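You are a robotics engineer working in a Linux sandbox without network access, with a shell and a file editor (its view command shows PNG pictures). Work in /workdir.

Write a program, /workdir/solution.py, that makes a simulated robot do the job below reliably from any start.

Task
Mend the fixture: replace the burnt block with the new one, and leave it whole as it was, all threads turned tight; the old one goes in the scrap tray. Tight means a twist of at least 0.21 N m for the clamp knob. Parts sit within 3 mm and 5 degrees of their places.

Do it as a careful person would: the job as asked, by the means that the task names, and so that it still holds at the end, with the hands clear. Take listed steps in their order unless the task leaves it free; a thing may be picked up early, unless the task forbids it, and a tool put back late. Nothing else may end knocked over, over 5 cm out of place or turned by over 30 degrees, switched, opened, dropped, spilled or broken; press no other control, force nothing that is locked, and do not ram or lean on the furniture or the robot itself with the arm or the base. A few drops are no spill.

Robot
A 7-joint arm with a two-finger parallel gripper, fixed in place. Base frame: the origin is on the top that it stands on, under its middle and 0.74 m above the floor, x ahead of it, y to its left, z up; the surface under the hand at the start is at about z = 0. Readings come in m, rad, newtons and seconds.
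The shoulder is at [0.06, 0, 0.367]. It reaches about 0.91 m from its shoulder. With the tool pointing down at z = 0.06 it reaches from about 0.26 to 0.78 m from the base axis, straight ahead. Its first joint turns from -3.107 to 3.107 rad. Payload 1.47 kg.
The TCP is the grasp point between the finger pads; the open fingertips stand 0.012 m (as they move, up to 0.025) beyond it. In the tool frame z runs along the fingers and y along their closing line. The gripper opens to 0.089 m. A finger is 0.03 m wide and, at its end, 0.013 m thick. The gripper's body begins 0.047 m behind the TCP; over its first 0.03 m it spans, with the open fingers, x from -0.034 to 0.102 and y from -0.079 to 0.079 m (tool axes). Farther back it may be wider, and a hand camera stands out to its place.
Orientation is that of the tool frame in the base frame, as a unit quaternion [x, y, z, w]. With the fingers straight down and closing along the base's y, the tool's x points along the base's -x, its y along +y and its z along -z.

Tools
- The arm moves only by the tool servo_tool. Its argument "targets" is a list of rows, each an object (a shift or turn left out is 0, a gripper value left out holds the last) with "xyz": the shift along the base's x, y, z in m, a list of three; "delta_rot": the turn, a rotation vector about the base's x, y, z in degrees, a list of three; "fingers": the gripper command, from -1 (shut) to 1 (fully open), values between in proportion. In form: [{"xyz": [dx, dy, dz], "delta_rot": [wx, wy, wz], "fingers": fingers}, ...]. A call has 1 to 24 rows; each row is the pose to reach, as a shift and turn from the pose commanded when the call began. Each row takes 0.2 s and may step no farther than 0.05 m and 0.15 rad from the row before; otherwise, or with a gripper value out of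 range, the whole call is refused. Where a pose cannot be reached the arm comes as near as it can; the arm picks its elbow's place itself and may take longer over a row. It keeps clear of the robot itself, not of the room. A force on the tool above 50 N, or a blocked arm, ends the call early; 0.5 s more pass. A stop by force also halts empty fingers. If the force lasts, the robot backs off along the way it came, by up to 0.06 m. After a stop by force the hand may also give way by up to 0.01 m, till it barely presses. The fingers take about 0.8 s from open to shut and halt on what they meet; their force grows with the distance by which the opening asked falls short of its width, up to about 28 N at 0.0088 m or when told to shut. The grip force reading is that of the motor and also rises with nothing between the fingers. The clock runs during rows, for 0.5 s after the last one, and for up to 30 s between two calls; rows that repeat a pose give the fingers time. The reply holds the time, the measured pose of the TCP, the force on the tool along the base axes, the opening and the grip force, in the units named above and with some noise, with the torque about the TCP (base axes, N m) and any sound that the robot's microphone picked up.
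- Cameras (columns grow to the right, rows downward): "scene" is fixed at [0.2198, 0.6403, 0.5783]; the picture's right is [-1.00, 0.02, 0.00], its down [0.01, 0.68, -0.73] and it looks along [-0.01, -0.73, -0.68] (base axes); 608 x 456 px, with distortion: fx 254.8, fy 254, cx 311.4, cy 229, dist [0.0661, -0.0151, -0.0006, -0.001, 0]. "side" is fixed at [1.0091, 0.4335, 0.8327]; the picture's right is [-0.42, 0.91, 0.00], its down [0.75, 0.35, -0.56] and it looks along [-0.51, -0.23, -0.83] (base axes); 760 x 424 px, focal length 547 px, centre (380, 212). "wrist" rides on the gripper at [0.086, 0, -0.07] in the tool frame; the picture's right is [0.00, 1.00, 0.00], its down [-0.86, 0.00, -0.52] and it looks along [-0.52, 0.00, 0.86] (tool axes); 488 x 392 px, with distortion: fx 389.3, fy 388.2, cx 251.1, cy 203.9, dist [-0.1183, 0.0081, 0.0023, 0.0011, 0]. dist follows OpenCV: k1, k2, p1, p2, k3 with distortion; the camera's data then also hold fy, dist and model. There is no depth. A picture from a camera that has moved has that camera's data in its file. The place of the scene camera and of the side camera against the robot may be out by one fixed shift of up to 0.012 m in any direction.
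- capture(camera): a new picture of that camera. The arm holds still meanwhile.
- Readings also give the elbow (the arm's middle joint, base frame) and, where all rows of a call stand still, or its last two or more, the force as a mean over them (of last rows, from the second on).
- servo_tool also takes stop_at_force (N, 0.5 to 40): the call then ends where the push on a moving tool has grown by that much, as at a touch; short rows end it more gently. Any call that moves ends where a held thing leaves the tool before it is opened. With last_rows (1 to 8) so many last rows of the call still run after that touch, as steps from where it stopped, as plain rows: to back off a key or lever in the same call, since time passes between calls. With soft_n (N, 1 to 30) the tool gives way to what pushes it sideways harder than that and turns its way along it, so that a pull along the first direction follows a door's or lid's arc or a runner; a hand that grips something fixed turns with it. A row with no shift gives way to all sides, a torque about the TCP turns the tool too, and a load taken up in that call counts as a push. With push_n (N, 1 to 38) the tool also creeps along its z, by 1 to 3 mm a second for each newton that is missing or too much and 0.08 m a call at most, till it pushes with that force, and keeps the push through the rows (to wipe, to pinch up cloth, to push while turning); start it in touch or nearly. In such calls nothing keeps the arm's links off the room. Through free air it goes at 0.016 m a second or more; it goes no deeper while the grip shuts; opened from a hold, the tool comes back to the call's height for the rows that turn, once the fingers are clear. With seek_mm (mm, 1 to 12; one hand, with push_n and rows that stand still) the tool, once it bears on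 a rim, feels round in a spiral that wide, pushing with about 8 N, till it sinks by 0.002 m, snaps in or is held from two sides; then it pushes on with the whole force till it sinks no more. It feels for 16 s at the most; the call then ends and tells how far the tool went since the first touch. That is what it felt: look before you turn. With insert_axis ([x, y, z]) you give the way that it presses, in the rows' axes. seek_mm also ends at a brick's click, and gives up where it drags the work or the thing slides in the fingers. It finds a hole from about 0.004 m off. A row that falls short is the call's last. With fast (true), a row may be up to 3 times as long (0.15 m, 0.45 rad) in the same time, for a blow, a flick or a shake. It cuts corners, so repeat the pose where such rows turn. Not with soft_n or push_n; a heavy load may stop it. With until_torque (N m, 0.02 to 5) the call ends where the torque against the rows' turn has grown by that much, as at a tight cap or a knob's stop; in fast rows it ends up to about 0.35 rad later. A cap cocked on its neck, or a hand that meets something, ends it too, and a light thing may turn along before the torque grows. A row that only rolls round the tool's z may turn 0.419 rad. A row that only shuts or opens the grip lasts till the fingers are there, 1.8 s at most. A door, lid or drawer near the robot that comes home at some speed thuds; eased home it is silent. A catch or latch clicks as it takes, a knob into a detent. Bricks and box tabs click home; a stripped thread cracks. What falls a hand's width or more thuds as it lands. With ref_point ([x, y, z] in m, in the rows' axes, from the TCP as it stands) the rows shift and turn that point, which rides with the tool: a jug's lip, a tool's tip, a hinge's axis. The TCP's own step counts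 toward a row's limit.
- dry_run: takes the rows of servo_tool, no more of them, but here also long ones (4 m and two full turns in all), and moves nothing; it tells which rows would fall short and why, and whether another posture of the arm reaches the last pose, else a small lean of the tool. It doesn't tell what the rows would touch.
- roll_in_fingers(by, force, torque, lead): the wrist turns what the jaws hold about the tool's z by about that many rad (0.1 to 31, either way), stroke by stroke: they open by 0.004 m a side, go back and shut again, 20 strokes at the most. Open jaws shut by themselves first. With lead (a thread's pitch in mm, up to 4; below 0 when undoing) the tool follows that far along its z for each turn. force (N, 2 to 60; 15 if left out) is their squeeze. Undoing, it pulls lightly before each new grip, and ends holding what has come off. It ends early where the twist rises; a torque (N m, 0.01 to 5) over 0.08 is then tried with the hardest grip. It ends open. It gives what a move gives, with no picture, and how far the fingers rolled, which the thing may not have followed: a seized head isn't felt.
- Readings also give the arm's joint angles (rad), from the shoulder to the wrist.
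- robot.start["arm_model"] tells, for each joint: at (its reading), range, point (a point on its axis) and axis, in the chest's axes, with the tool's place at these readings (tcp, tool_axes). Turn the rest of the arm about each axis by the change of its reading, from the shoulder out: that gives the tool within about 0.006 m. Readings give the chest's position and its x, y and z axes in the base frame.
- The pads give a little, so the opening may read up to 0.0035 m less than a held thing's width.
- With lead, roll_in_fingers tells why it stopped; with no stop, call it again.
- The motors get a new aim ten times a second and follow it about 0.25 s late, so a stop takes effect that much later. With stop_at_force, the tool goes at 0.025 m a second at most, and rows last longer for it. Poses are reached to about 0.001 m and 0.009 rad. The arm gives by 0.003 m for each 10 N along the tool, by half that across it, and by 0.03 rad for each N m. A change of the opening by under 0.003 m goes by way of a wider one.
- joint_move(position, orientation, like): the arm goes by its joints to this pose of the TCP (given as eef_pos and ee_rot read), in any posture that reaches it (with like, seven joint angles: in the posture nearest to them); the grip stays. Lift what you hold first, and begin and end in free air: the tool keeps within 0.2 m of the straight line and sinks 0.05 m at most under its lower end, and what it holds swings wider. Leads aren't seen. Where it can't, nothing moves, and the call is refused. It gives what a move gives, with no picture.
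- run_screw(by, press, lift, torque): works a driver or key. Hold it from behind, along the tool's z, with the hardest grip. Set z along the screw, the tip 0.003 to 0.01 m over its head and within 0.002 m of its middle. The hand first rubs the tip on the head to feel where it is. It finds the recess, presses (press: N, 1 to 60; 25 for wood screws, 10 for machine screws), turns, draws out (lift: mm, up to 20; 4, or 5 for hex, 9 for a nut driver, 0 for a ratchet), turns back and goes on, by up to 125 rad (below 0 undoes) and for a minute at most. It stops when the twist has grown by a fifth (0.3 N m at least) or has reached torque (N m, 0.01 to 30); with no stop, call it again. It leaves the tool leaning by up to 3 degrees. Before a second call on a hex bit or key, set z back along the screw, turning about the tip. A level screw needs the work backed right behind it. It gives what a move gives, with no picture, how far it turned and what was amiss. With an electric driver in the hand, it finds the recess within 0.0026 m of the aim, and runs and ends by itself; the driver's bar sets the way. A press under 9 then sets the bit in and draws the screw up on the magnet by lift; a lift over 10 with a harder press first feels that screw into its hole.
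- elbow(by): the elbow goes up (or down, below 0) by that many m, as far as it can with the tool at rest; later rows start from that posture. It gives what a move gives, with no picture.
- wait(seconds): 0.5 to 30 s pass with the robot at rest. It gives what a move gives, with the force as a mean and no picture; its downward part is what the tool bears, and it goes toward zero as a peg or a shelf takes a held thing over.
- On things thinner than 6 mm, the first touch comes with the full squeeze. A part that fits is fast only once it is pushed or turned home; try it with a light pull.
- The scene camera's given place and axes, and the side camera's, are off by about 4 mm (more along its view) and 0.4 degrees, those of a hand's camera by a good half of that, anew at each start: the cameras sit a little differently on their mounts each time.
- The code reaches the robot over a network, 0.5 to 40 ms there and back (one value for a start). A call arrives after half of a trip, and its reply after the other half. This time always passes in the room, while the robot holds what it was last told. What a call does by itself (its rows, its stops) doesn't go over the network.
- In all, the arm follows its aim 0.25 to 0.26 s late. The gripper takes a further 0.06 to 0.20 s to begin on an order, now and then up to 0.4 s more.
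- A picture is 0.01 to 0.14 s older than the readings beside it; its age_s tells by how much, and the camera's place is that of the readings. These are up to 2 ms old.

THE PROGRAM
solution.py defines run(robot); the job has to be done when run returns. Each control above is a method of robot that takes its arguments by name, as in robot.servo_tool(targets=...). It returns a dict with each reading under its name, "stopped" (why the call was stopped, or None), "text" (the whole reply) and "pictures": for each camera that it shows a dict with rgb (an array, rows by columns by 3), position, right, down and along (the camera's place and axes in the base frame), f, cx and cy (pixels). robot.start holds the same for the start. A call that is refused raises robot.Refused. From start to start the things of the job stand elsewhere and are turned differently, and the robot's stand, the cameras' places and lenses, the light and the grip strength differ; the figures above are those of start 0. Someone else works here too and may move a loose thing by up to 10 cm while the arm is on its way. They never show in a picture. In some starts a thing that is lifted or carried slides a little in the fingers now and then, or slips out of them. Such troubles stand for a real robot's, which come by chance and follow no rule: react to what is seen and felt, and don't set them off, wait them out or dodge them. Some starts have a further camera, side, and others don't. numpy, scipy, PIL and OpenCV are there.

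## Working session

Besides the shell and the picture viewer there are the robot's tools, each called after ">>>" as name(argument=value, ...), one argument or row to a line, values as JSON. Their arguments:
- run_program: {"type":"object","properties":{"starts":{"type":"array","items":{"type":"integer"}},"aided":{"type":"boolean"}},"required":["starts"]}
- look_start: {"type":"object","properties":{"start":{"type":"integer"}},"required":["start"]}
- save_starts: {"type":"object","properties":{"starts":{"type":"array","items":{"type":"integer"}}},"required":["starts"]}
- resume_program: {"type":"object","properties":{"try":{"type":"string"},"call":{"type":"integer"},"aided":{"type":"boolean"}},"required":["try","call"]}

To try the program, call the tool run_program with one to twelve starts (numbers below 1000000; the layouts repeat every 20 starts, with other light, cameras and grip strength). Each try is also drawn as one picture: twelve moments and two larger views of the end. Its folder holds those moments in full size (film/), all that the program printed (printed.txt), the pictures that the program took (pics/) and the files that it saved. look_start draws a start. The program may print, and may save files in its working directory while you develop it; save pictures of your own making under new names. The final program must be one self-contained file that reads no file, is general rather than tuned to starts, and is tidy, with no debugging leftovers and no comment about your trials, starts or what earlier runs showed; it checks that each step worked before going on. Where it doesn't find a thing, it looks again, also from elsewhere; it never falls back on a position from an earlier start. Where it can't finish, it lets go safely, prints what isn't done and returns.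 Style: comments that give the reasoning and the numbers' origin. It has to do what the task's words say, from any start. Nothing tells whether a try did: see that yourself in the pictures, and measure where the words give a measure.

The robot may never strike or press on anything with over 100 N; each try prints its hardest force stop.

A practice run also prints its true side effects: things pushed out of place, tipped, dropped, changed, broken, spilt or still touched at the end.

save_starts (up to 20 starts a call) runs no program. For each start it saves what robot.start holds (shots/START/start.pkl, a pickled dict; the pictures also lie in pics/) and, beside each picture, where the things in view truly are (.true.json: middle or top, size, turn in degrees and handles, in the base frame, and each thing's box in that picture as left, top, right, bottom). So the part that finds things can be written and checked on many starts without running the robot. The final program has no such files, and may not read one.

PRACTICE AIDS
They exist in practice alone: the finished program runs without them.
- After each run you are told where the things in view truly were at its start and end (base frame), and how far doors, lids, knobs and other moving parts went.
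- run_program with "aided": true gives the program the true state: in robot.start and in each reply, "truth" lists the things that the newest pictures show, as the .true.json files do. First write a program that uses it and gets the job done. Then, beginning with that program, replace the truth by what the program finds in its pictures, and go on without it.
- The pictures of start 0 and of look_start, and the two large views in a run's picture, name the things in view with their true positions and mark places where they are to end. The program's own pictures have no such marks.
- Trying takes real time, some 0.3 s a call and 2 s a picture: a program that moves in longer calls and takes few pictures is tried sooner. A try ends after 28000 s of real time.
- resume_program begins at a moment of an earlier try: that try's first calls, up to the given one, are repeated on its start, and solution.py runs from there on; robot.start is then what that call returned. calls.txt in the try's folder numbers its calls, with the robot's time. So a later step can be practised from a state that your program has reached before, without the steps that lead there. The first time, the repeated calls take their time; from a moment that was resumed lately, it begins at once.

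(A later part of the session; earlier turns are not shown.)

View /tmp/m_scene.png

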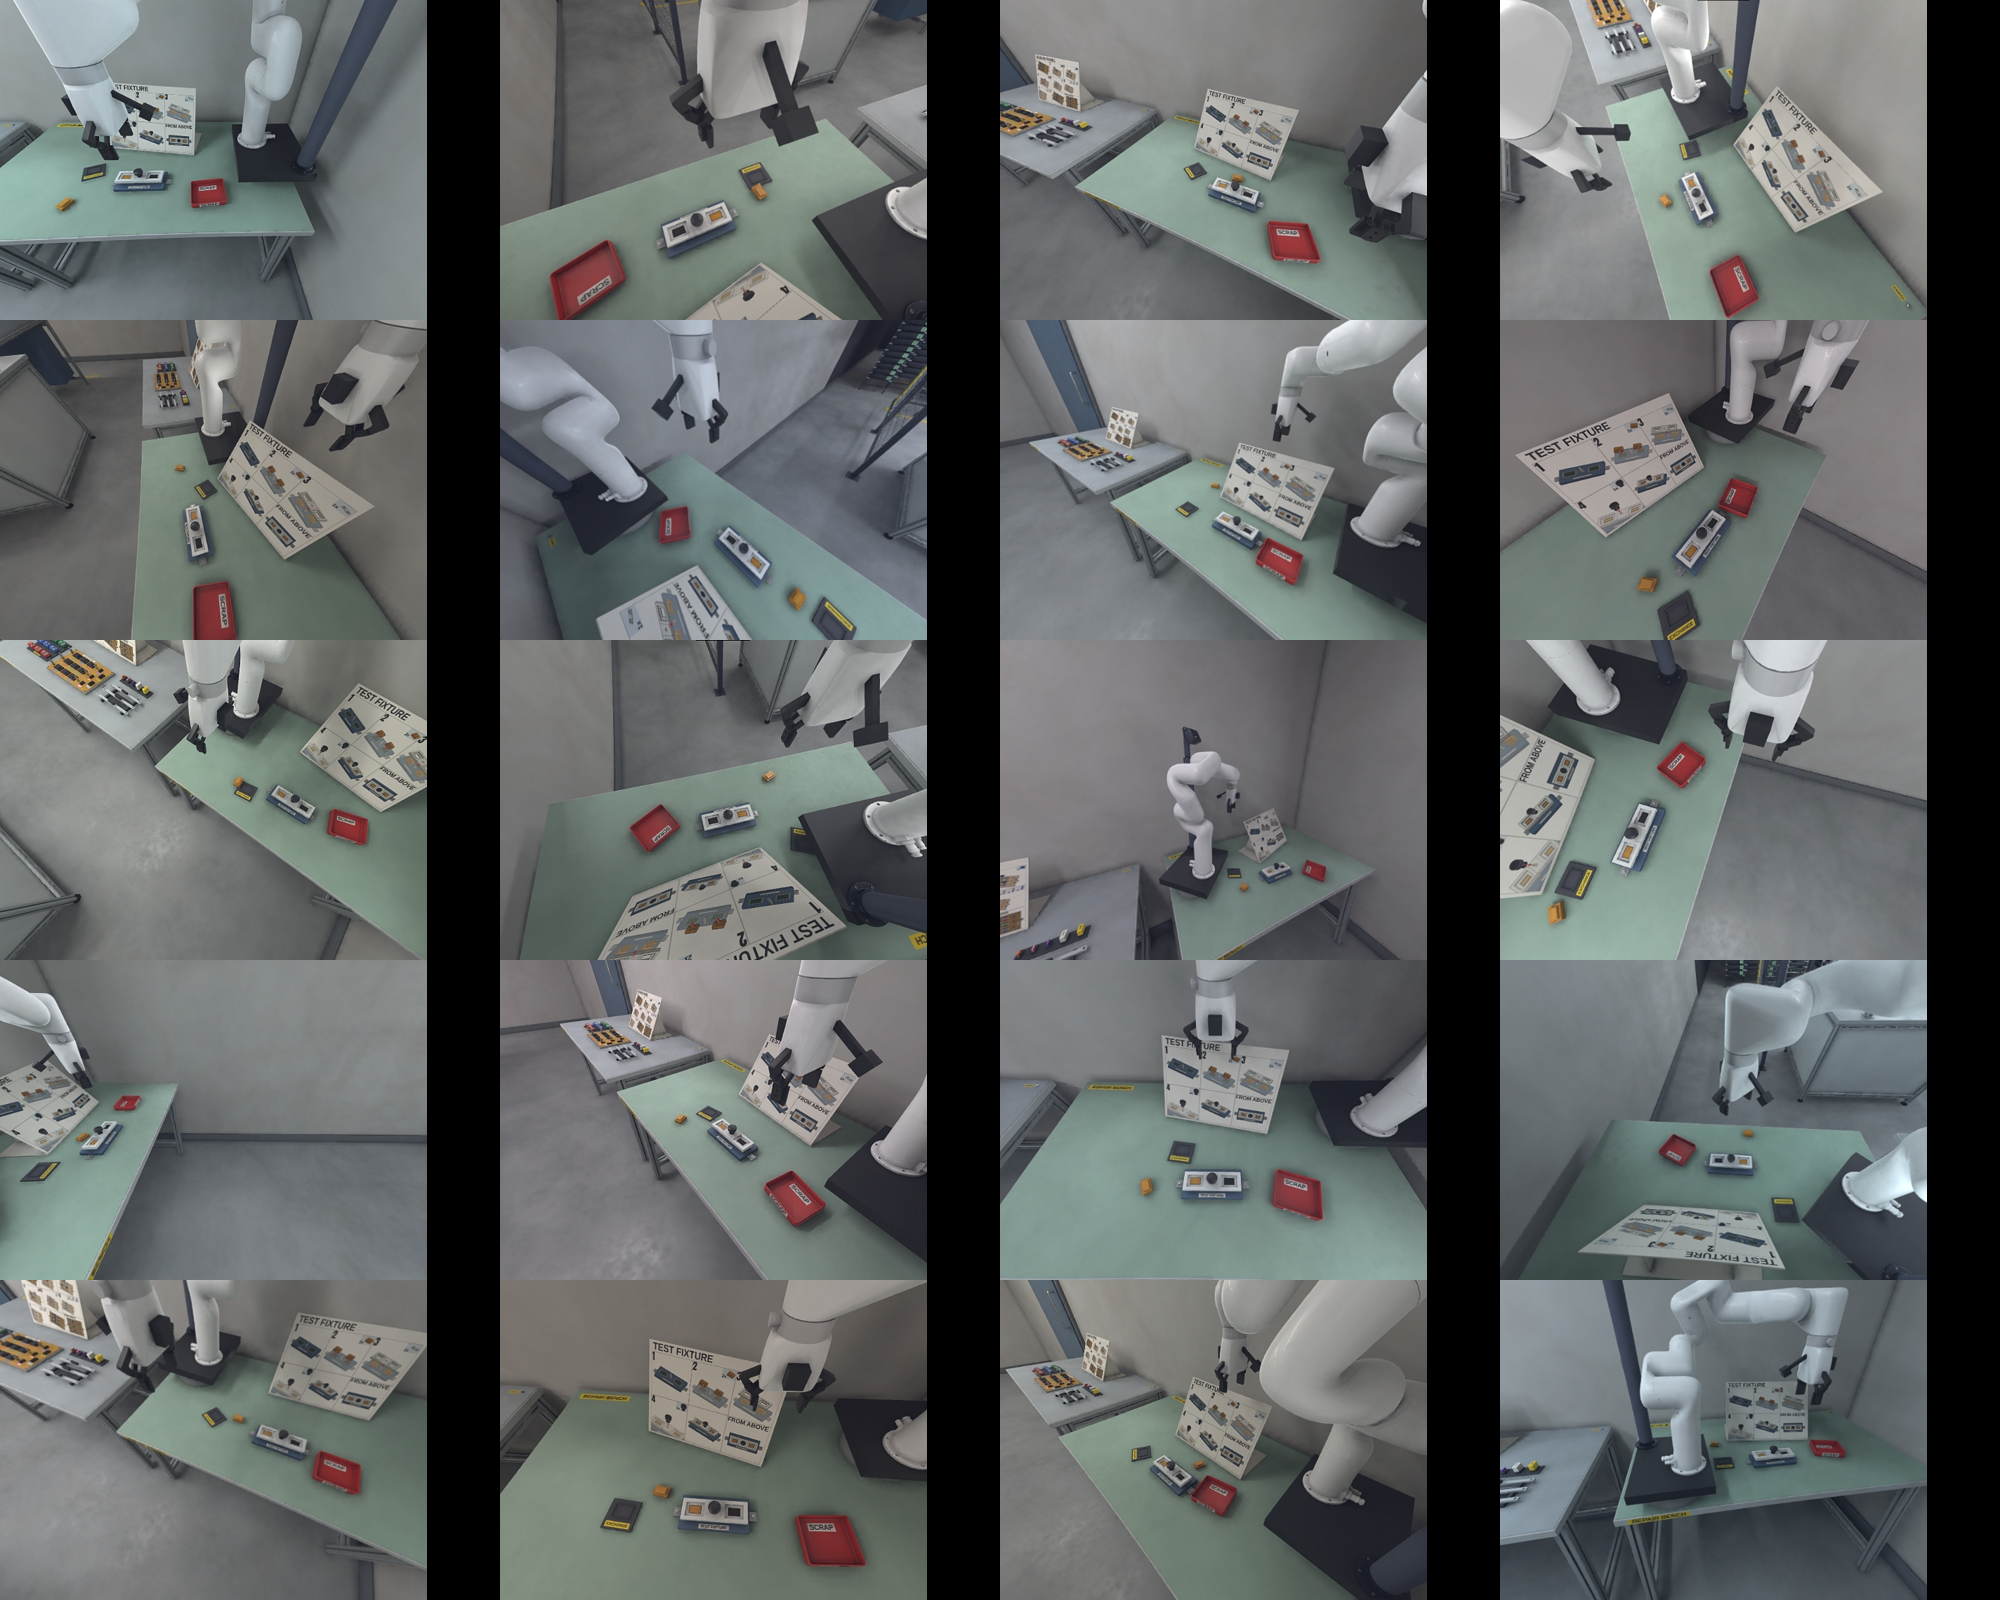

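View /tmp/m_wrist.png

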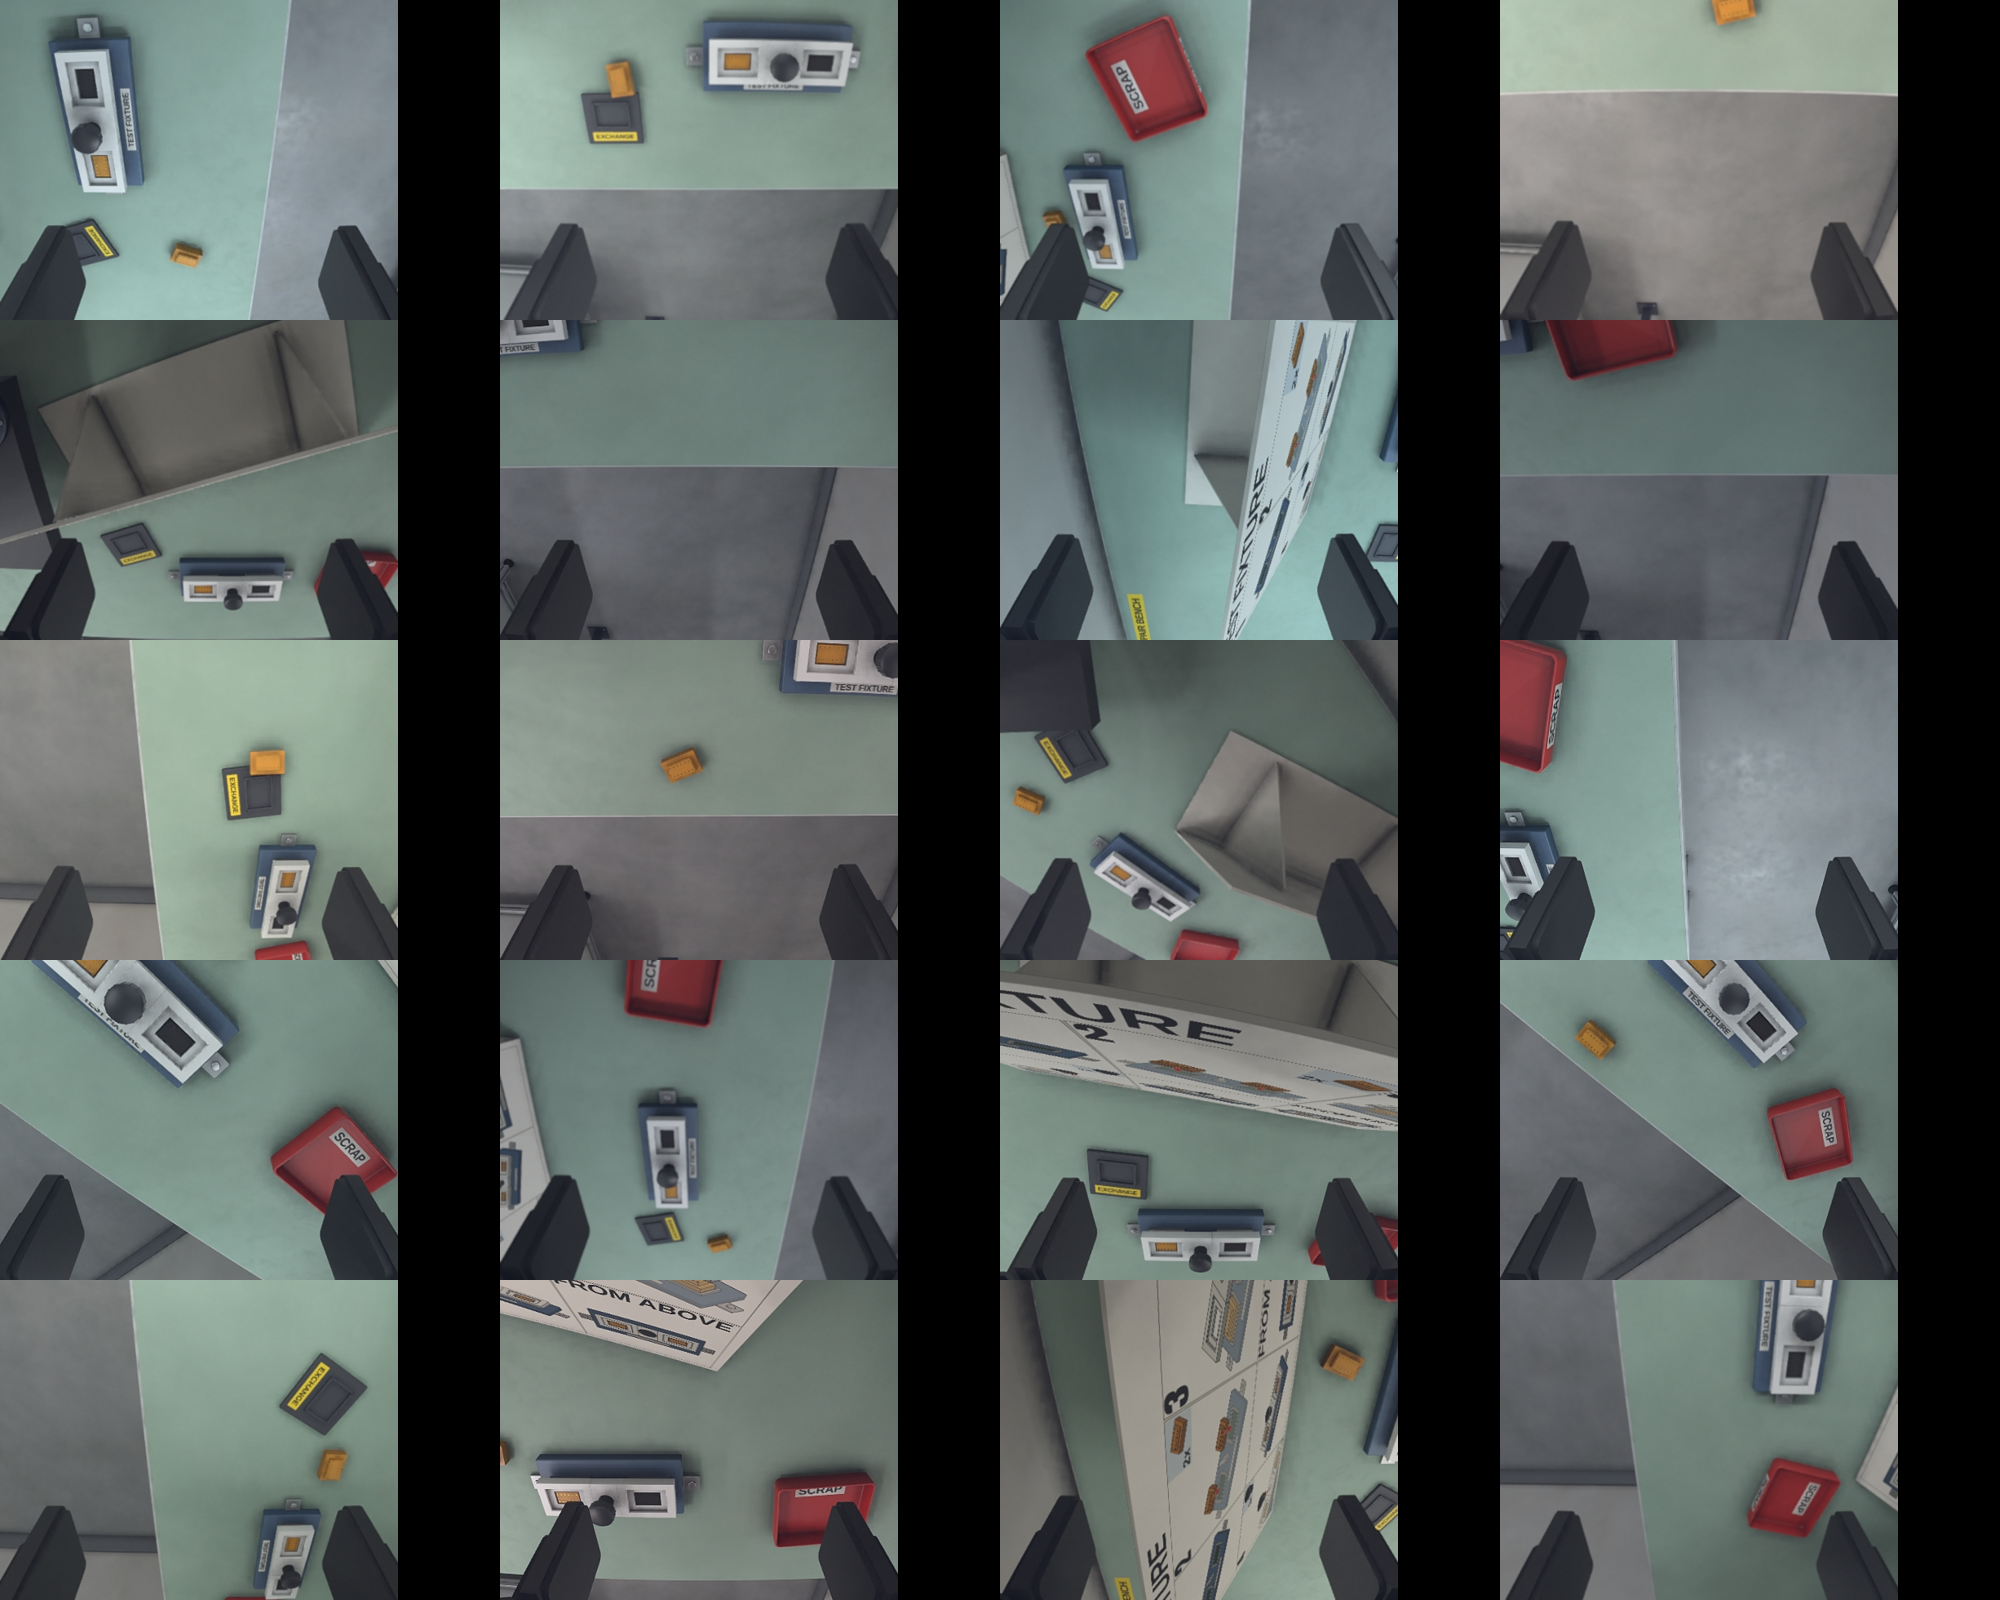

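```bash
cd /workdir; python3 -c "
from PIL import Image
W=Image.new('RGB',(1900,1350))
for i in range(20):
    im=Image.open(f'shots/{i}/pics/000_side.png'); im.thumbnail((475,270)); W.paste(im,(i%4*475,i//4*270))
W.save('/tmp/m_side.png')
im=Image.open('shots/0/pics/000_side.png').crop((30,0,330,270)).resize((1200,1080),Image.BICUBIC); im.save('/tmp/a.png')
"
cat shots/4/pics/000_wrist.true.json
```

```text
{"time_s": 0.0, "things": [{"name": "block", "centre": [0.25, 0.428, 0.026], "size": [0.044, 0.03, 0.02], "yaw": 90.0, "tilt": 0, "foot_top_z": [0.016, 0.036], "box": [238, 325, 260, 334]}, {"name": "block", "centre": [0.277, 0.143, 0.01], "size": [0.044, 0.03, 0.02], "yaw": -31.0, "tilt": 0, "foot_top_z": [0.0, 0.02]}, {"name": "guide plate", "centre": [0.25, 0.48, 0.036], "size": [0.174, 0.054, 0.012], "yaw": 90.0, "tilt": 0, "foot_top_z": [0.03, 0.042], "box": [224, 313, 347, 345]}, {"name": "clamp knob", "centre": [0.25, 0.48, 0.057], "size": [0.032, 0.032, 0.03], "yaw": 90.0, "tilt": 0, "foot_top_z": [0.042, 0.072], "box": [274, 328, 298, 356]}, {"name": "burnt block", "centre": [0.25, 0.532, 0.026], "size": [0.044, 0.03, 0.02], "yaw": 90.0, "tilt": 0, "foot_top_z": [0.016, 0.036], "box": [309, 325, 331, 334]}, {"name": "scrap", "top": [0.245, 0.716, 0.004], "size": [0.124, 0.104], "yaw": 82.0}, {"name": "fixture leaflet", "centre": [-0.05, 0.426, 0.133], "size": [0.42, 0.193, 0.265], "yaw": 108.0, "tilt": 0, "foot_top_z": [0.0, 0.265], "box": [-16, -2, 520, 279]}]}
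```

View /tmp/m_side.png

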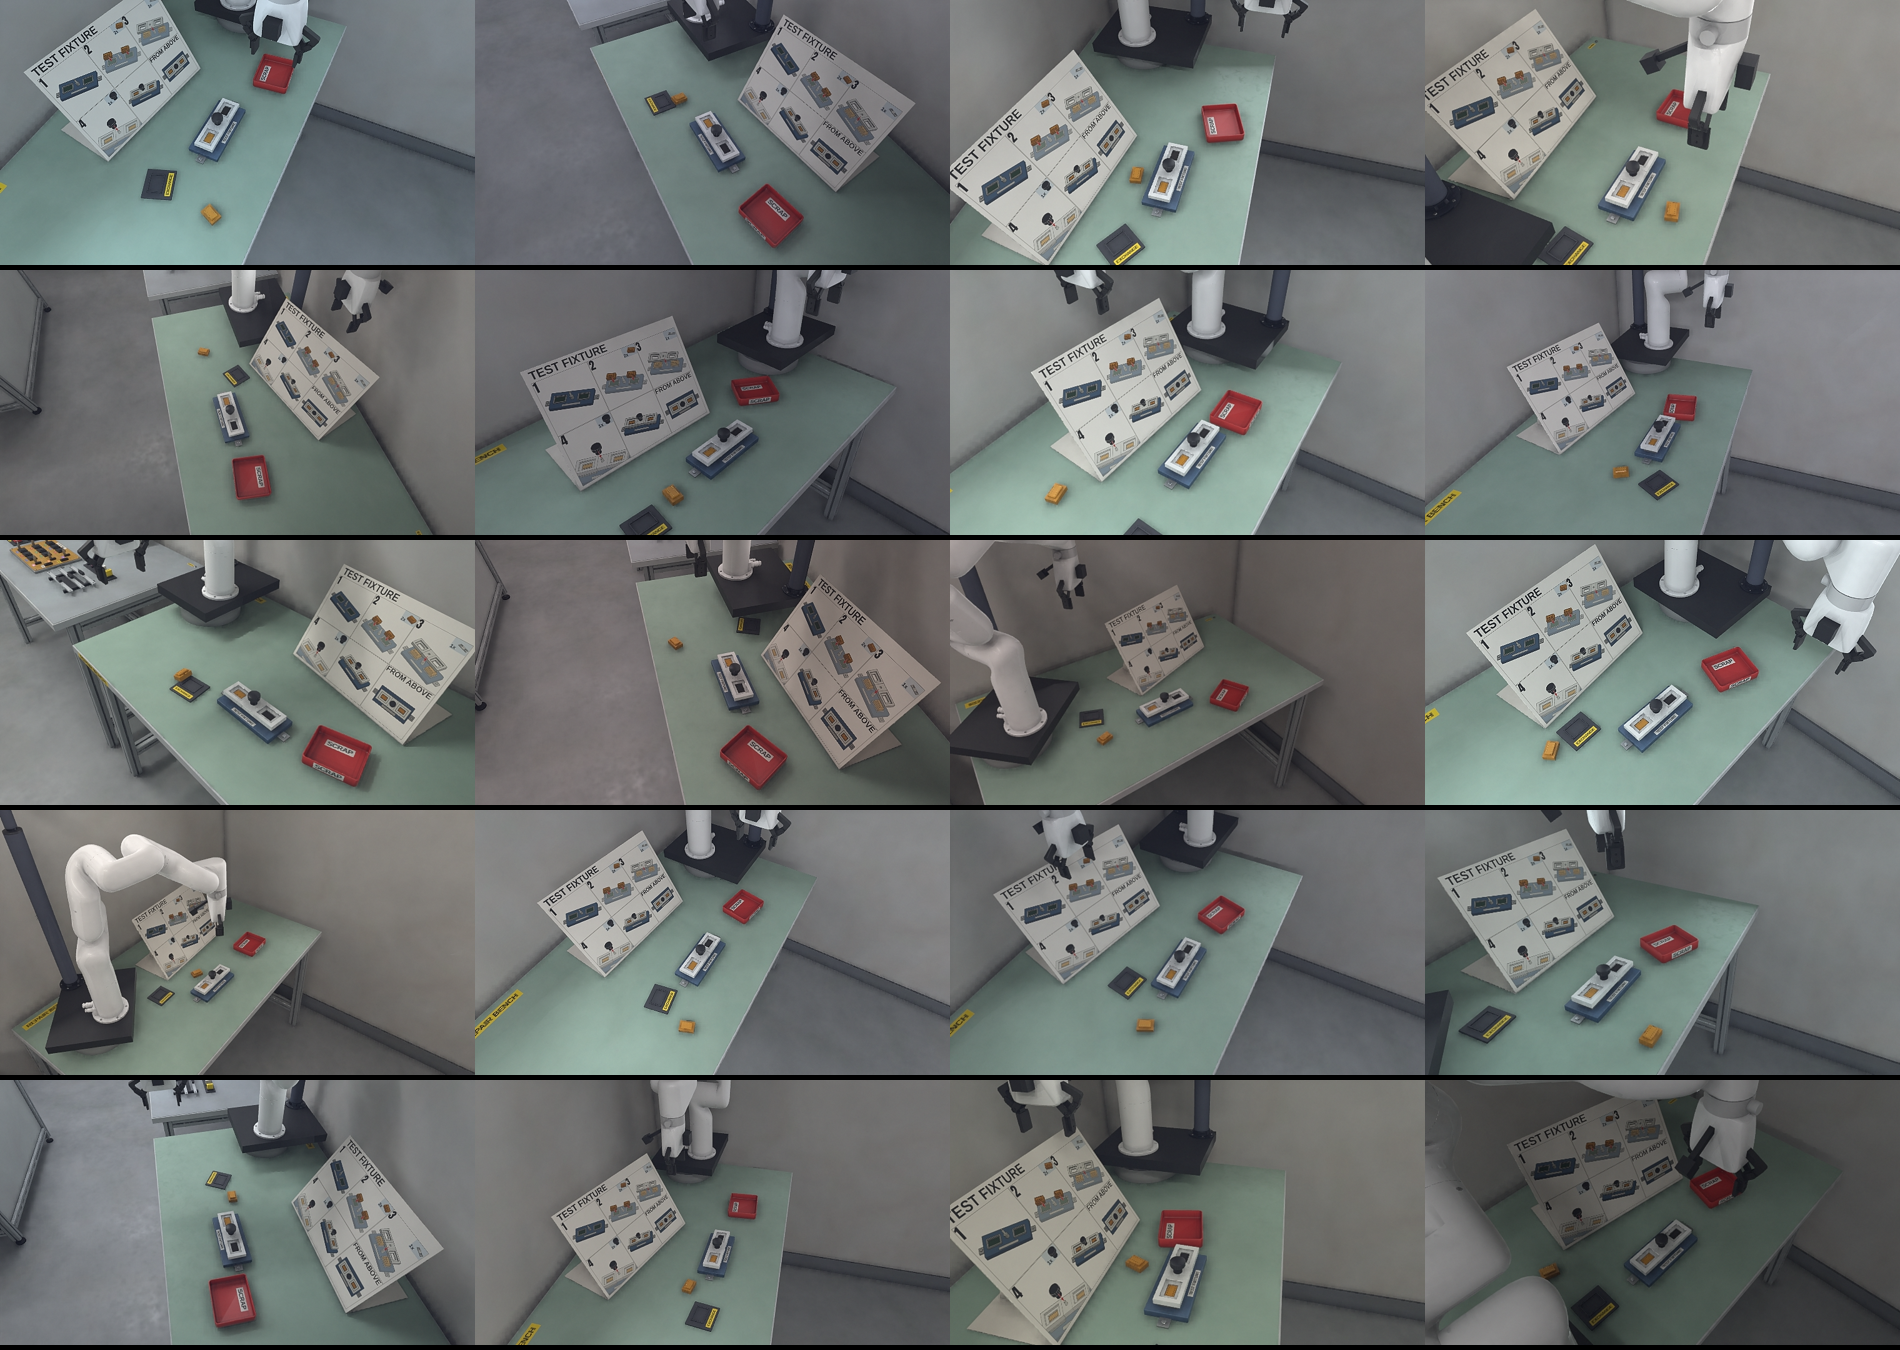

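View /tmp/a.png

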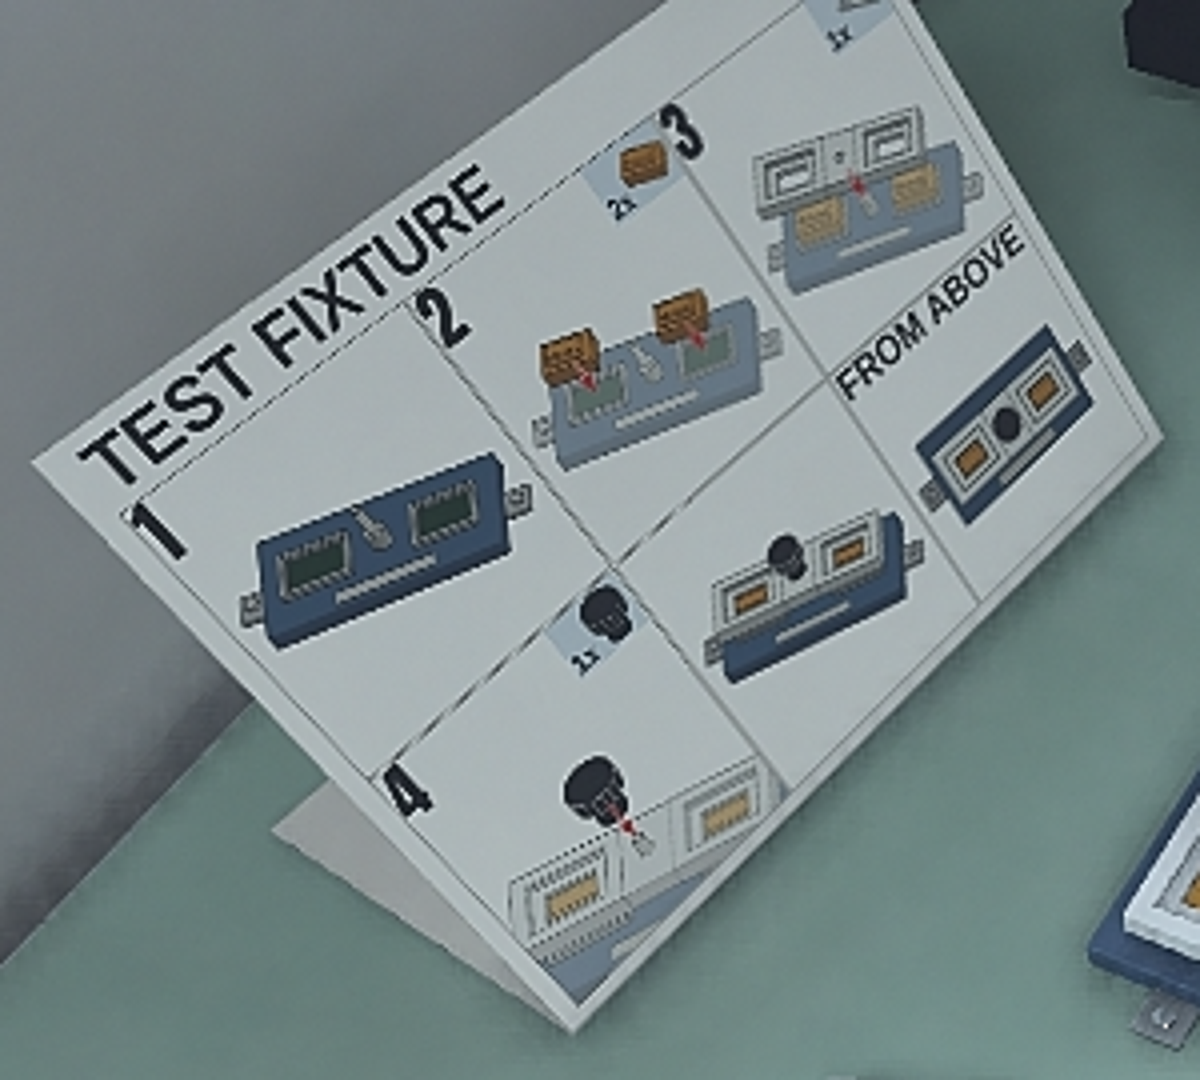

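```bash
mkdir -p /workdir/dev; cd /workdir; cat > dev/exlib.py <<'EOF'
import numpy as np, pickle, time
from scipy.spatial.transform import Rotation as Rot
def down(yaw):
    return Rot.from_euler('z',yaw,degrees=True)*Rot.from_quat([0,1,0,0])
class A:
    def __init__(s,robot):
        s.robot=robot; s.r=robot.start; s.g=1.0; s.n=0
    @property
    def p(s): return np.array(s.r['eef_pos'])
    @property
    def R(s): return Rot.from_quat(s.r['ee_rot'])
    def call(s,name,v=True,**k):
        r=getattr(s.robot,name)(**k)
        if 'eef_pos' in r: s.r=r
        if v: print('>>',name,{a:b for a,b in k.items() if a!='targets'},list(r.get('pictures',{})),'\n   ',r['text'].replace('\n',' | '))
        return r
    def go(s,p,yaw=None,step=0.04,v=False,**k):
        R=s.R if yaw is None else (down(yaw) if np.isscalar(yaw) else yaw)
        d=np.array(p)-s.p; w=(R*s.R.inv()).as_rotvec()
        n=int(max(1,np.ceil(np.linalg.norm(d)/step),np.ceil(np.linalg.norm(w)/0.14)))
        for i0 in range(0,n,24):
            rows=[{'xyz':(d*(i+1-i0)/n).tolist(),'delta_rot':np.degrees(w*(i+1-i0)/n).tolist(),'fingers':s.g} for i in range(i0,min(n,i0+24))]
            r=s.call('servo_tool',v=v,targets=rows,**k)
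            if r['stopped']: print('STOP',r['stopped']); break
        print('go',np.round(p,4),'err',np.round((s.p-p)*1000,1),np.round(np.degrees((s.R*R.inv()).as_rotvec()),2),s.r['force'],s.r['width'],s.r['clock'])
        return r
    def grip(s,g,v=True):
        s.g=g; return s.call('servo_tool',v=v,targets=[{'fingers':g}])
    def cap(s,name,cam='wrist'):
        r=s.call('capture',v=False,camera=cam)
        pickle.dump(r,open(f'{name}.pkl','wb'))
        return r
EOF
cat dev/exlib.py > solution.py; cat >> solution.py <<'EOF'
def run(robot):
    a=A(robot)
    print(robot.start.keys()); print(robot.start.get('truth'))
    c=np.array([0.52,0.15,0])
    a.go(c+[0,0,0.3],0,v=True)
    a.go(c+[0,0,0.16],0); r=a.cap('a0'); print(r['text'],r.keys())
    a.go(c+[0,0,0.10],0); a.cap('a1')
    a.go(c+[0,0,0.16],-90); a.cap('a2')
    a.go(c+[0,0,0.10],-90); a.cap('a3')
    a.go([0.756,0.249,0.1],-20,v=True);a.cap('b0')
    a.go([0.756,0.249,0.05],-20,v=True);a.cap('b1')
    a.go([0.756,0.249,0.12],-20)
    a.go(c+[0,0,0.12],0)
    a.grip(0.2)
    a.go(c+[0,0,0.068],0);a.go(c+[0,0,0.068],0); a.cap('k0'); a.cap('k0s','side')
    a.grip(-1); a.cap('k1')
    a.call('roll_in_fingers',by=-6.3,lead=-1.5)
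    a.cap('k2')
    a.call('roll_in_fingers',by=-31,lead=-1.5)
    a.cap('k3');a.cap('k3s','side')
EOF
```

```text
(no output)
```

>>> run_program(
  starts=[0],
  aided=true,
)

```text
start 0: the program ran to its end; ended at 124 s after 27 calls; force stops 0; side effects: none; picture: runs/002_start0/film.png
truly, at the start (base frame, m): block middle [0.572, 0.15, 0.026], turned -180.0 degrees; block middle [0.756, 0.249, 0.01], turned -113.0 degrees; guide plate middle [0.52, 0.15, 0.036], turned -180.0 degrees; clamp knob middle [0.52, 0.15, 0.057], turned -180.0 degrees; burnt block middle [0.468, 0.15, 0.026], turned -180.0 degrees; scrap top [0.251, 0.218, 0.004], turned -174.0 degrees; scrap tray middle [0.251, 0.218, 0.014], turned -174.0 degrees; exchange stand middle [0.738, 0.086, 0.005], turned -160.0 degrees
truly, at the end (base frame, m): block middle [0.572, 0.15, 0.026], turned -180.0 degrees; block middle [0.756, 0.249, 0.01], turned -113.0 degrees; guide plate middle [0.52, 0.15, 0.036], turned -180.0 degrees; clamp knob middle [0.52, 0.15, 0.061], turned 32.0 degrees; burnt block middle [0.468, 0.15, 0.026], turned -180.0 degrees; scrap top [0.251, 0.218, 0.004], turned -174.0 degrees; exchange stand middle [0.738, 0.086, 0.005], turned -160.0 degrees; fixture leaflet middle [0.517, -0.14, 0.133], turned 171.0 degrees; scrap tray middle [0.251, 0.218, 0.014], turned -174.0 degrees
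[-12.2  -5.1  46. ] [-0.08 -0.45 -2.84] [0.2, 0.5, -0.1] 0.0889 10.8
go [0.756 0.249 0.12 ] err [-12.3  -5.  -21.8] [-0.08 -0.45 -2.26] [0.5, 0.3, 0.5] 0.0889 11.5
go [0.52 0.15 0.12] err [ 1.6  0.3 -1.6] [ 0.   -0.23 -0.11] [-0.2, -0.2, 0.5] 0.0889 13.7
>> servo_tool {} [] 
    clock: 14.8 | eef_pos: [0.522, 0.1499, 0.118] | ee_rot: [0.001, 1.0, -0.001, 0.001] | force: [0.3, -0.4, -0.1] | mean force: [-0.09, 0.17, 0.01] | wrist_torque: [0.01, 0.0, 0.01] | width: 0.0525 | grasp_force: 0.1 | joint angles: [0.213, 0.407, 0.099, 2.183, -0.079, 0.553, -2.77] | elbow: [0.2176, 0.0381, 0.616] | joints allow a turn about the tool's z of: [6.283, -0.873] | chest position: [-0.0, -0.0001, 0.3671] | chest axes: [[1.0, 0.0, 0.0], [0.0, 1.0, 0.0], [0.0, 0.0, 1.0]]
go [0.52  0.15  0.068] err [2.  0.5 1.1] [ 0.46  0.23 -0.11] [-0.3, 0.8, 0.5] 0.0525 15.7
go [0.52  0.15  0.068] err [-1.  -0.5 -0.3] [-0.23  0.23  0.34] [-0.4, 0.4, 0.0] 0.0525 16.4
>> servo_tool {} [] 
    clock: 17.9 | eef_pos: [0.5193, 0.15, 0.0681] | ee_rot: [-0.001, 1.0, -0.001, 0.002] | force: [0.3, 1.4, 0.4] | mean force: [0.05, 0.46, 0.17] | wrist_torque: [0.02, -0.02, 0.08] | width: 0.0315 | grasp_force: 28.1 | joint angles: [0.22, 0.531, 0.087, 2.182, -0.113, 0.431, -2.744] | elbow: [0.2485, 0.0465, 0.5917] | joints allow a turn about the tool's z of: [6.283, -0.873] | chest position: [-0.0, -0.0001, 0.3671] | chest axes: [[1.0, 0.0, 0.0], [0.0, 1.0, 0.0], [0.0, 0.0, 1.0]]
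>> roll_in_fingers {'by': -6.3, 'lead': -1.5} [] 
    clock: 49.5 | eef_pos: [0.5204, 0.1499, 0.0693] | ee_rot: [-0.011, 1.0, 0.005, 0.006] | force: [-0.4, -0.6, 0.0] | mean force: [-0.03, -0.13, 0.02] | wrist_torque: [-0.05, 0.0, 0.01] | width: 0.0475 | grasp_force: 0.0 | joint angles: [-0.113, 0.572, 0.396, 2.169, -0.469, 0.466, -2.517] | elbow: [0.2636, -0.0002, 0.5868] | chest position: [-0.0, -0.0001, 0.3671] | chest axes: [[1.0, 0.0, 0.0], [0.0, 1.0, 0.0], [0.0, 0.0, 1.0]] | fingers rolled: -6.301 | strokes: 3
>> roll_in_fingers {'by': -31, 'lead': -1.5} [] 
    clock: 123.5 | eef_pos: [0.5201, 0.1501, 0.0735] | ee_rot: [-0.276, 0.961, 0.005, 0.003] | force: [-0.1, 0.6, 0.0] | mean force: [-0.13, -0.13, -0.07] | wrist_torque: [0.0, -0.01, 0.0] | width: 0.0475 | grasp_force: 0.1 | joint angles: [-0.415, 0.679, 0.702, 2.135, -0.78, 0.597, -2.85] | elbow: [0.2698, -0.0574, 0.5697] | chest position: [-0.0, -0.0001, 0.3671] | chest axes: [[1.0, 0.0, 0.0], [0.0, 1.0, 0.0], [0.0, 0.0, 1.0]] | fingers rolled: -16.232 | strokes: 6
```

```bash
cd /workdir/runs/002_start0; ls . pics film; cat printed.txt | cut -c1-900| head -40; cat calls.txt | cut -c1-200
```

```text
.:
a0.pkl
a1.pkl
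a2.pkl
a3.pkl
b0.pkl
b1.pkl
calls.txt
film
film.png
k0.pkl
k0s.pkl
k1.pkl
k2.pkl
k3.pkl
k3s.pkl
pics
printed.txt
solution.py

film:
00_0s.png
01_0s.png
02_7s.png
03_7s.png
04_14s.png
05_14s.png
06_49s.png
07_49s.png
08_123s.png
09_123s.png
10_124s.png
11_124s.png

pics:
000_scene.json
000_scene.png
000_side.json
000_side.png
000_wrist.json
000_wrist.png
003_wrist.json
003_wrist.png
005_wrist.json
005_wrist.png
008_wrist.json
008_wrist.png
010_wrist.json
010_wrist.png
012_wrist.json
012_wrist.png
014_wrist.json
014_wrist.png
021_wrist.json
021_wrist.png
022_side.json
022_side.png
024_wrist.json
024_wrist.png
027_wrist.json
027_wrist.png
030_wrist.json
030_wrist.png
031_side.json
031_side.png
dict_keys(['stopped', 'text', 'clock', 'eef_pos', 'ee_rot', 'force', 'wrist_torque', 'width', 'grasp_force', 'joint angles', 'elbow', 'chest position', 'chest axes', 'truth', 'pictures', 'arm_model'])
[{'name': 'block', 'centre': [0.572, 0.15, 0.026], 'size': [0.044, 0.03, 0.02], 'yaw': -180.0, 'tilt': 0, 'foot_top_z': [0.016, 0.036]}, {'name': 'block', 'centre': [0.756, 0.249, 0.01], 'size': [0.044, 0.03, 0.02], 'yaw': -113.0, 'tilt': 0, 'foot_top_z': [0.0, 0.02]}, {'name': 'guide plate', 'centre': [0.52, 0.15, 0.036], 'size': [0.174, 0.054, 0.012], 'yaw': -180.0, 'tilt': 0, 'foot_top_z': [0.03, 0.042]}, {'name': 'clamp knob', 'centre': [0.52, 0.15, 0.057], 'size': [0.032, 0.032, 0.03], 'yaw': -180.0, 'tilt': 0, 'foot_top_z': [0.042, 0.072]}, {'name': 'burnt block', 'centre': [0.468, 0.15, 0.026], 'size': [0.044, 0.03, 0.02], 'yaw': -180.0, 'tilt': 0, 'foot_top_z': [0.016, 0.036]}, {'name': 'scrap', 'top': [0.251, 0.218, 0.004], 'size': [0.124, 0.104], 'yaw': -174.0}, {'name': 'scrap tray', 'centre': [0.251, 0.218, 0.014], 'size': [0.13, 0.11, 0.028], 'yaw': -174.0, 'tilt': 0, 'foot_
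>> servo_tool {} [] 
    clock: 1.4 | eef_pos: [0.5186, 0.1502, 0.3002] | ee_rot: [0.0, 1.0, 0.001, 0.0] | force: [0.0, -0.3, 0.1] | wrist_torque: [0.0, 0.01, 0.01] | width: 0.0889 | grasp_force: 0.0 | joint angles: [0.157, 0.07, 0.162, 2.039, -0.01, 1.033, -2.817] | elbow: [0.1284, 0.0211, 0.655] | joints allow a turn about the tool's z of: [5.76, -0.175] | chest position: [-0.0, -0.0001, 0.3671] | chest axes: [[1.0, 0.0, 0.0], [0.0, 1.0, 0.0], [0.0, 0.0, 1.0]]
go [0.52 0.15 0.3 ] err [-1.4  0.2  0.2] [0.11 0.   0.  ] [0.0, -0.3, 0.1] 0.0889 1.4
go [0.52 0.15 0.16] err [1.4 0.6 0.5] [0.   0.11 0.  ] [0.1, 0.3, 0.8] 0.0889 2.7
taken dict_keys(['stopped', 'text', 'taken', 'truth', 'pictures'])
go [0.52 0.15 0.1 ] err [ 1.1 -1.2 -0.7] [0.   0.11 0.  ] [0.5, 0.5, 0.2] 0.0889 3.6
go [0.52 0.15 0.16] err [-0.9  0.3  1.2] [ 0.08 -0.08 -0.  ] [0.2, -0.8, -0.4] 0.0889 6.6
go [0.52 0.15 0.1 ] err [-0.6 -0.5 -1. ] [-0.08  0.24  0.16] [1.2, 0.4, -0.2] 0.0889 7.6
>> servo_tool {} [] 
    clock: 10.0 | eef_pos: [0.7441, 0.2434, 0.1] | ee_rot: [0.198, 0.98, 0.0, 0.004] | force: [-0.8, -0.2, -0.8] | wrist_torque: [-0.01, 0.0, 0.0] | width: 0.0889 | grasp_force: 0.0 | joint angles: [0.323, 1.415, 0.099, 0.419, -0.106, 1.302, -2.377] | elbow: [0.3415, 0.1013, 0.3625] | out of reach, approached as far as the arm can: row 9 (row 9: the arm is stretched; short by 0.012 m and 0.052 rad) | joints allow a turn about the tool's z of: [5.585, -0.698] | chest position: [-0.0, -0.0001, 0.3671] | chest axes: [[1.0, 0.0, 0.0], [0.0, 1.0, 0.0], [0.0, 0.0, 1.0]]
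go [0.756 0.249 0.1  ] err [-11.9  -5.6   0. ] [-0.08 -0.45 -2.84] [-0.8, -0.2, -0.8] 0.0889 10.0
>> servo_tool {} [] 
    clock: 10.8 | eef_pos: [0.7438, 0.2439, 0.096] | ee_rot: [0.198, 0.98, 0.0, 0.004] | force: [0.2, 0.5, -0.1] | wrist_torque: [-0.02, -0.03, -0.01] | width: 0.0889 | grasp_force: 0.0 | joint angles: [0.323, 1.417, 0.099, 0.428, -0.108, 1.292, -2.377] | elbow: [0.3405, 0.099, 0.3606] | out of reach, approached as far as the arm can: row 1 (row 1: the arm is stretched; short by 0.022 m and 0.017 rad) | joints allow a turn about the tool's z of: [5.585, -0.698] | chest position: [-0.0, -0.0001, 0.3671] | chest axes: [[1.0, 0.0, 0.0], [0.0, 1.0, 0.0], [0.0, 0.0, 1.0]]
go [0.756 0.249 0.05 ] err [-12.2  -5.1  46. ] [-0.08 -0.45 -2.84] [0.2, 0.5, -0.1] 0.0889 10.8
go [0.756 0.249 0.12 ] err [-12.3  -5.  -21.8] [-0.08 -0.45 -2.26] [0.5, 0.3, 0.5] 0.0889 11.5
go [0.52 0.15 0.12] err [ 1.6  0.3 -1.6] [ 0.   -0.23 -0.11] [-0.2, -0.2, 0.5] 0.0889 13.7
>> servo_tool {} [] 
    clock: 14.8 | eef_pos: [0.522, 0.1499, 0.118] | ee_rot: [0.001, 1.0, -0.001, 0.001] | force: [0.3, -0.4, -0.1] | mean force: [-0.09, 0.17, 0.01] | wrist_torque: [0.01, 0.0, 0.01] | width: 0.0525 | grasp_force: 0.1 | joint angles: [0.213, 0.407, 0.099, 2.183, -0.079, 0.553, -2.77] | elbow: [0.2176, 0.0381, 0.616] | joints allow a turn about the tool's z of: [6.283, -0.873] | chest position: [-0.0, -0.0001, 0.3671] | chest axes: [[1.0, 0.0, 0.0], [0.0, 1.0, 0.0], [0.0, 0.0, 1.0]]
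go [0.52  0.15  0.068] err [2.  0.5 1.1] [ 0.46  0.23 -0.11] [-0.3, 0.8, 0.5] 0.0525 15.7
go [0.52  0.15  0.068] err [-1.  -0.5 -0.3] [-0.23  0.23  0.34] [-0.4, 0.4, 0.0] 0.0525 16.4
>> servo_tool {} [] 
    clock: 17.9 | eef_pos: [0.5193, 0.15, 0.0681] | ee_rot: [-0.001, 1.0, -0.001, 0.002] | force: [0.3, 1.4, 0.4] | mean force: [0.05, 0.46, 0.17] | wrist_torque: [0.02, -0.02, 0.08] | width: 0.0315 | grasp_force: 28.1 | joint angles: [0.22, 0.531, 0.087, 2.182, -0.113, 0.431, -2.744] | elbow: [0.2485, 0.0465, 0.5917] | joints allow a turn about the tool's z of: [6.283, -0.873] | chest position: [-0.0, -0.0001, 0.3671] | chest axes: [[1.0, 0.0, 0.0], [0.0, 1.0, 0.0], [0.0, 0.0, 1.0]]
>> roll_in_fingers {'by': -6.3, 'lead': -1.5} [] 
    clock: 49.5 | eef_pos: [0.5204, 0.1499, 0.0693] | ee_rot: [-0.011, 1.0, 0.005, 0.006] | force: [-0.4, -0.6, 0.0] | mean force: [-0.03, -0.13, 0.02] | wrist_torque: [-0.05, 0.0, 0.01] | width: 0.0475 | grasp_force: 0.0 | joint angles: [-0.113, 0.572, 0.396, 2.169, -0.469, 0.466, -2.517] | elbow: [0.2636, -0.0002, 0.5868] | chest position: [-0.0, -0.0001, 0.3671] | chest axes: [[1.0, 0.0, 0.0], [0.0, 1.0, 0.0], [0.0, 0.0, 1.0]] | fingers rolled: -6.301 | strokes: 3
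>> roll_in_fingers {'by': -31, 'lead': -1.5} [] 
    clock: 123.5 | eef_pos: [0.5201, 0.1501, 0.0735] | ee_rot: [-0.276, 0.961, 0.005, 0.003] | force: [-0.1, 0.6, 0.0] | mean force: [-0.13, -0.13, -0.07] | wrist_torque: [0.0, -0.01, 0.0] | width: 0.0475 | grasp_force: 0.1 | joint angles: [-0.415, 0.679, 0.702, 2.135, -0.78, 0.597, -2.85] | elbow: [0.2698, -0.0574, 0.5697] | chest position: [-0.0, -0.0001, 0.3671] | chest axes: [[1.0, 0.0, 0.0], [0.0, 1.0, 0.0], [0.0, 0.0, 1.0]] | fingers rolled: -16.232 | strokes: 6
1 1.4 s servo_tool
2 2.7 s servo_tool
3 2.7 s capture
4 3.6 s servo_tool
5 3.7 s capture
6 6.6 s servo_tool
7 6.6 s capture
8 7.6 s servo_tool
9 7.6 s capture
10 10.0 s servo_tool
11 10.1 s capture
12 10.8 s servo_tool
13 10.8 s capture
14 11.5 s servo_tool
15 13.7 s servo_tool
16 14.8 s servo_tool
17 15.7 s servo_tool
18 16.4 s servo_tool
19 16.5 s capture
20 16.5 s capture
21 17.9 s servo_tool
22 17.9 s capture
23 49.5 s roll_in_fingers
24 49.5 s capture
25 123.5 s roll_in_fingers
26 123.5 s capture
27 123.5 s capture
```

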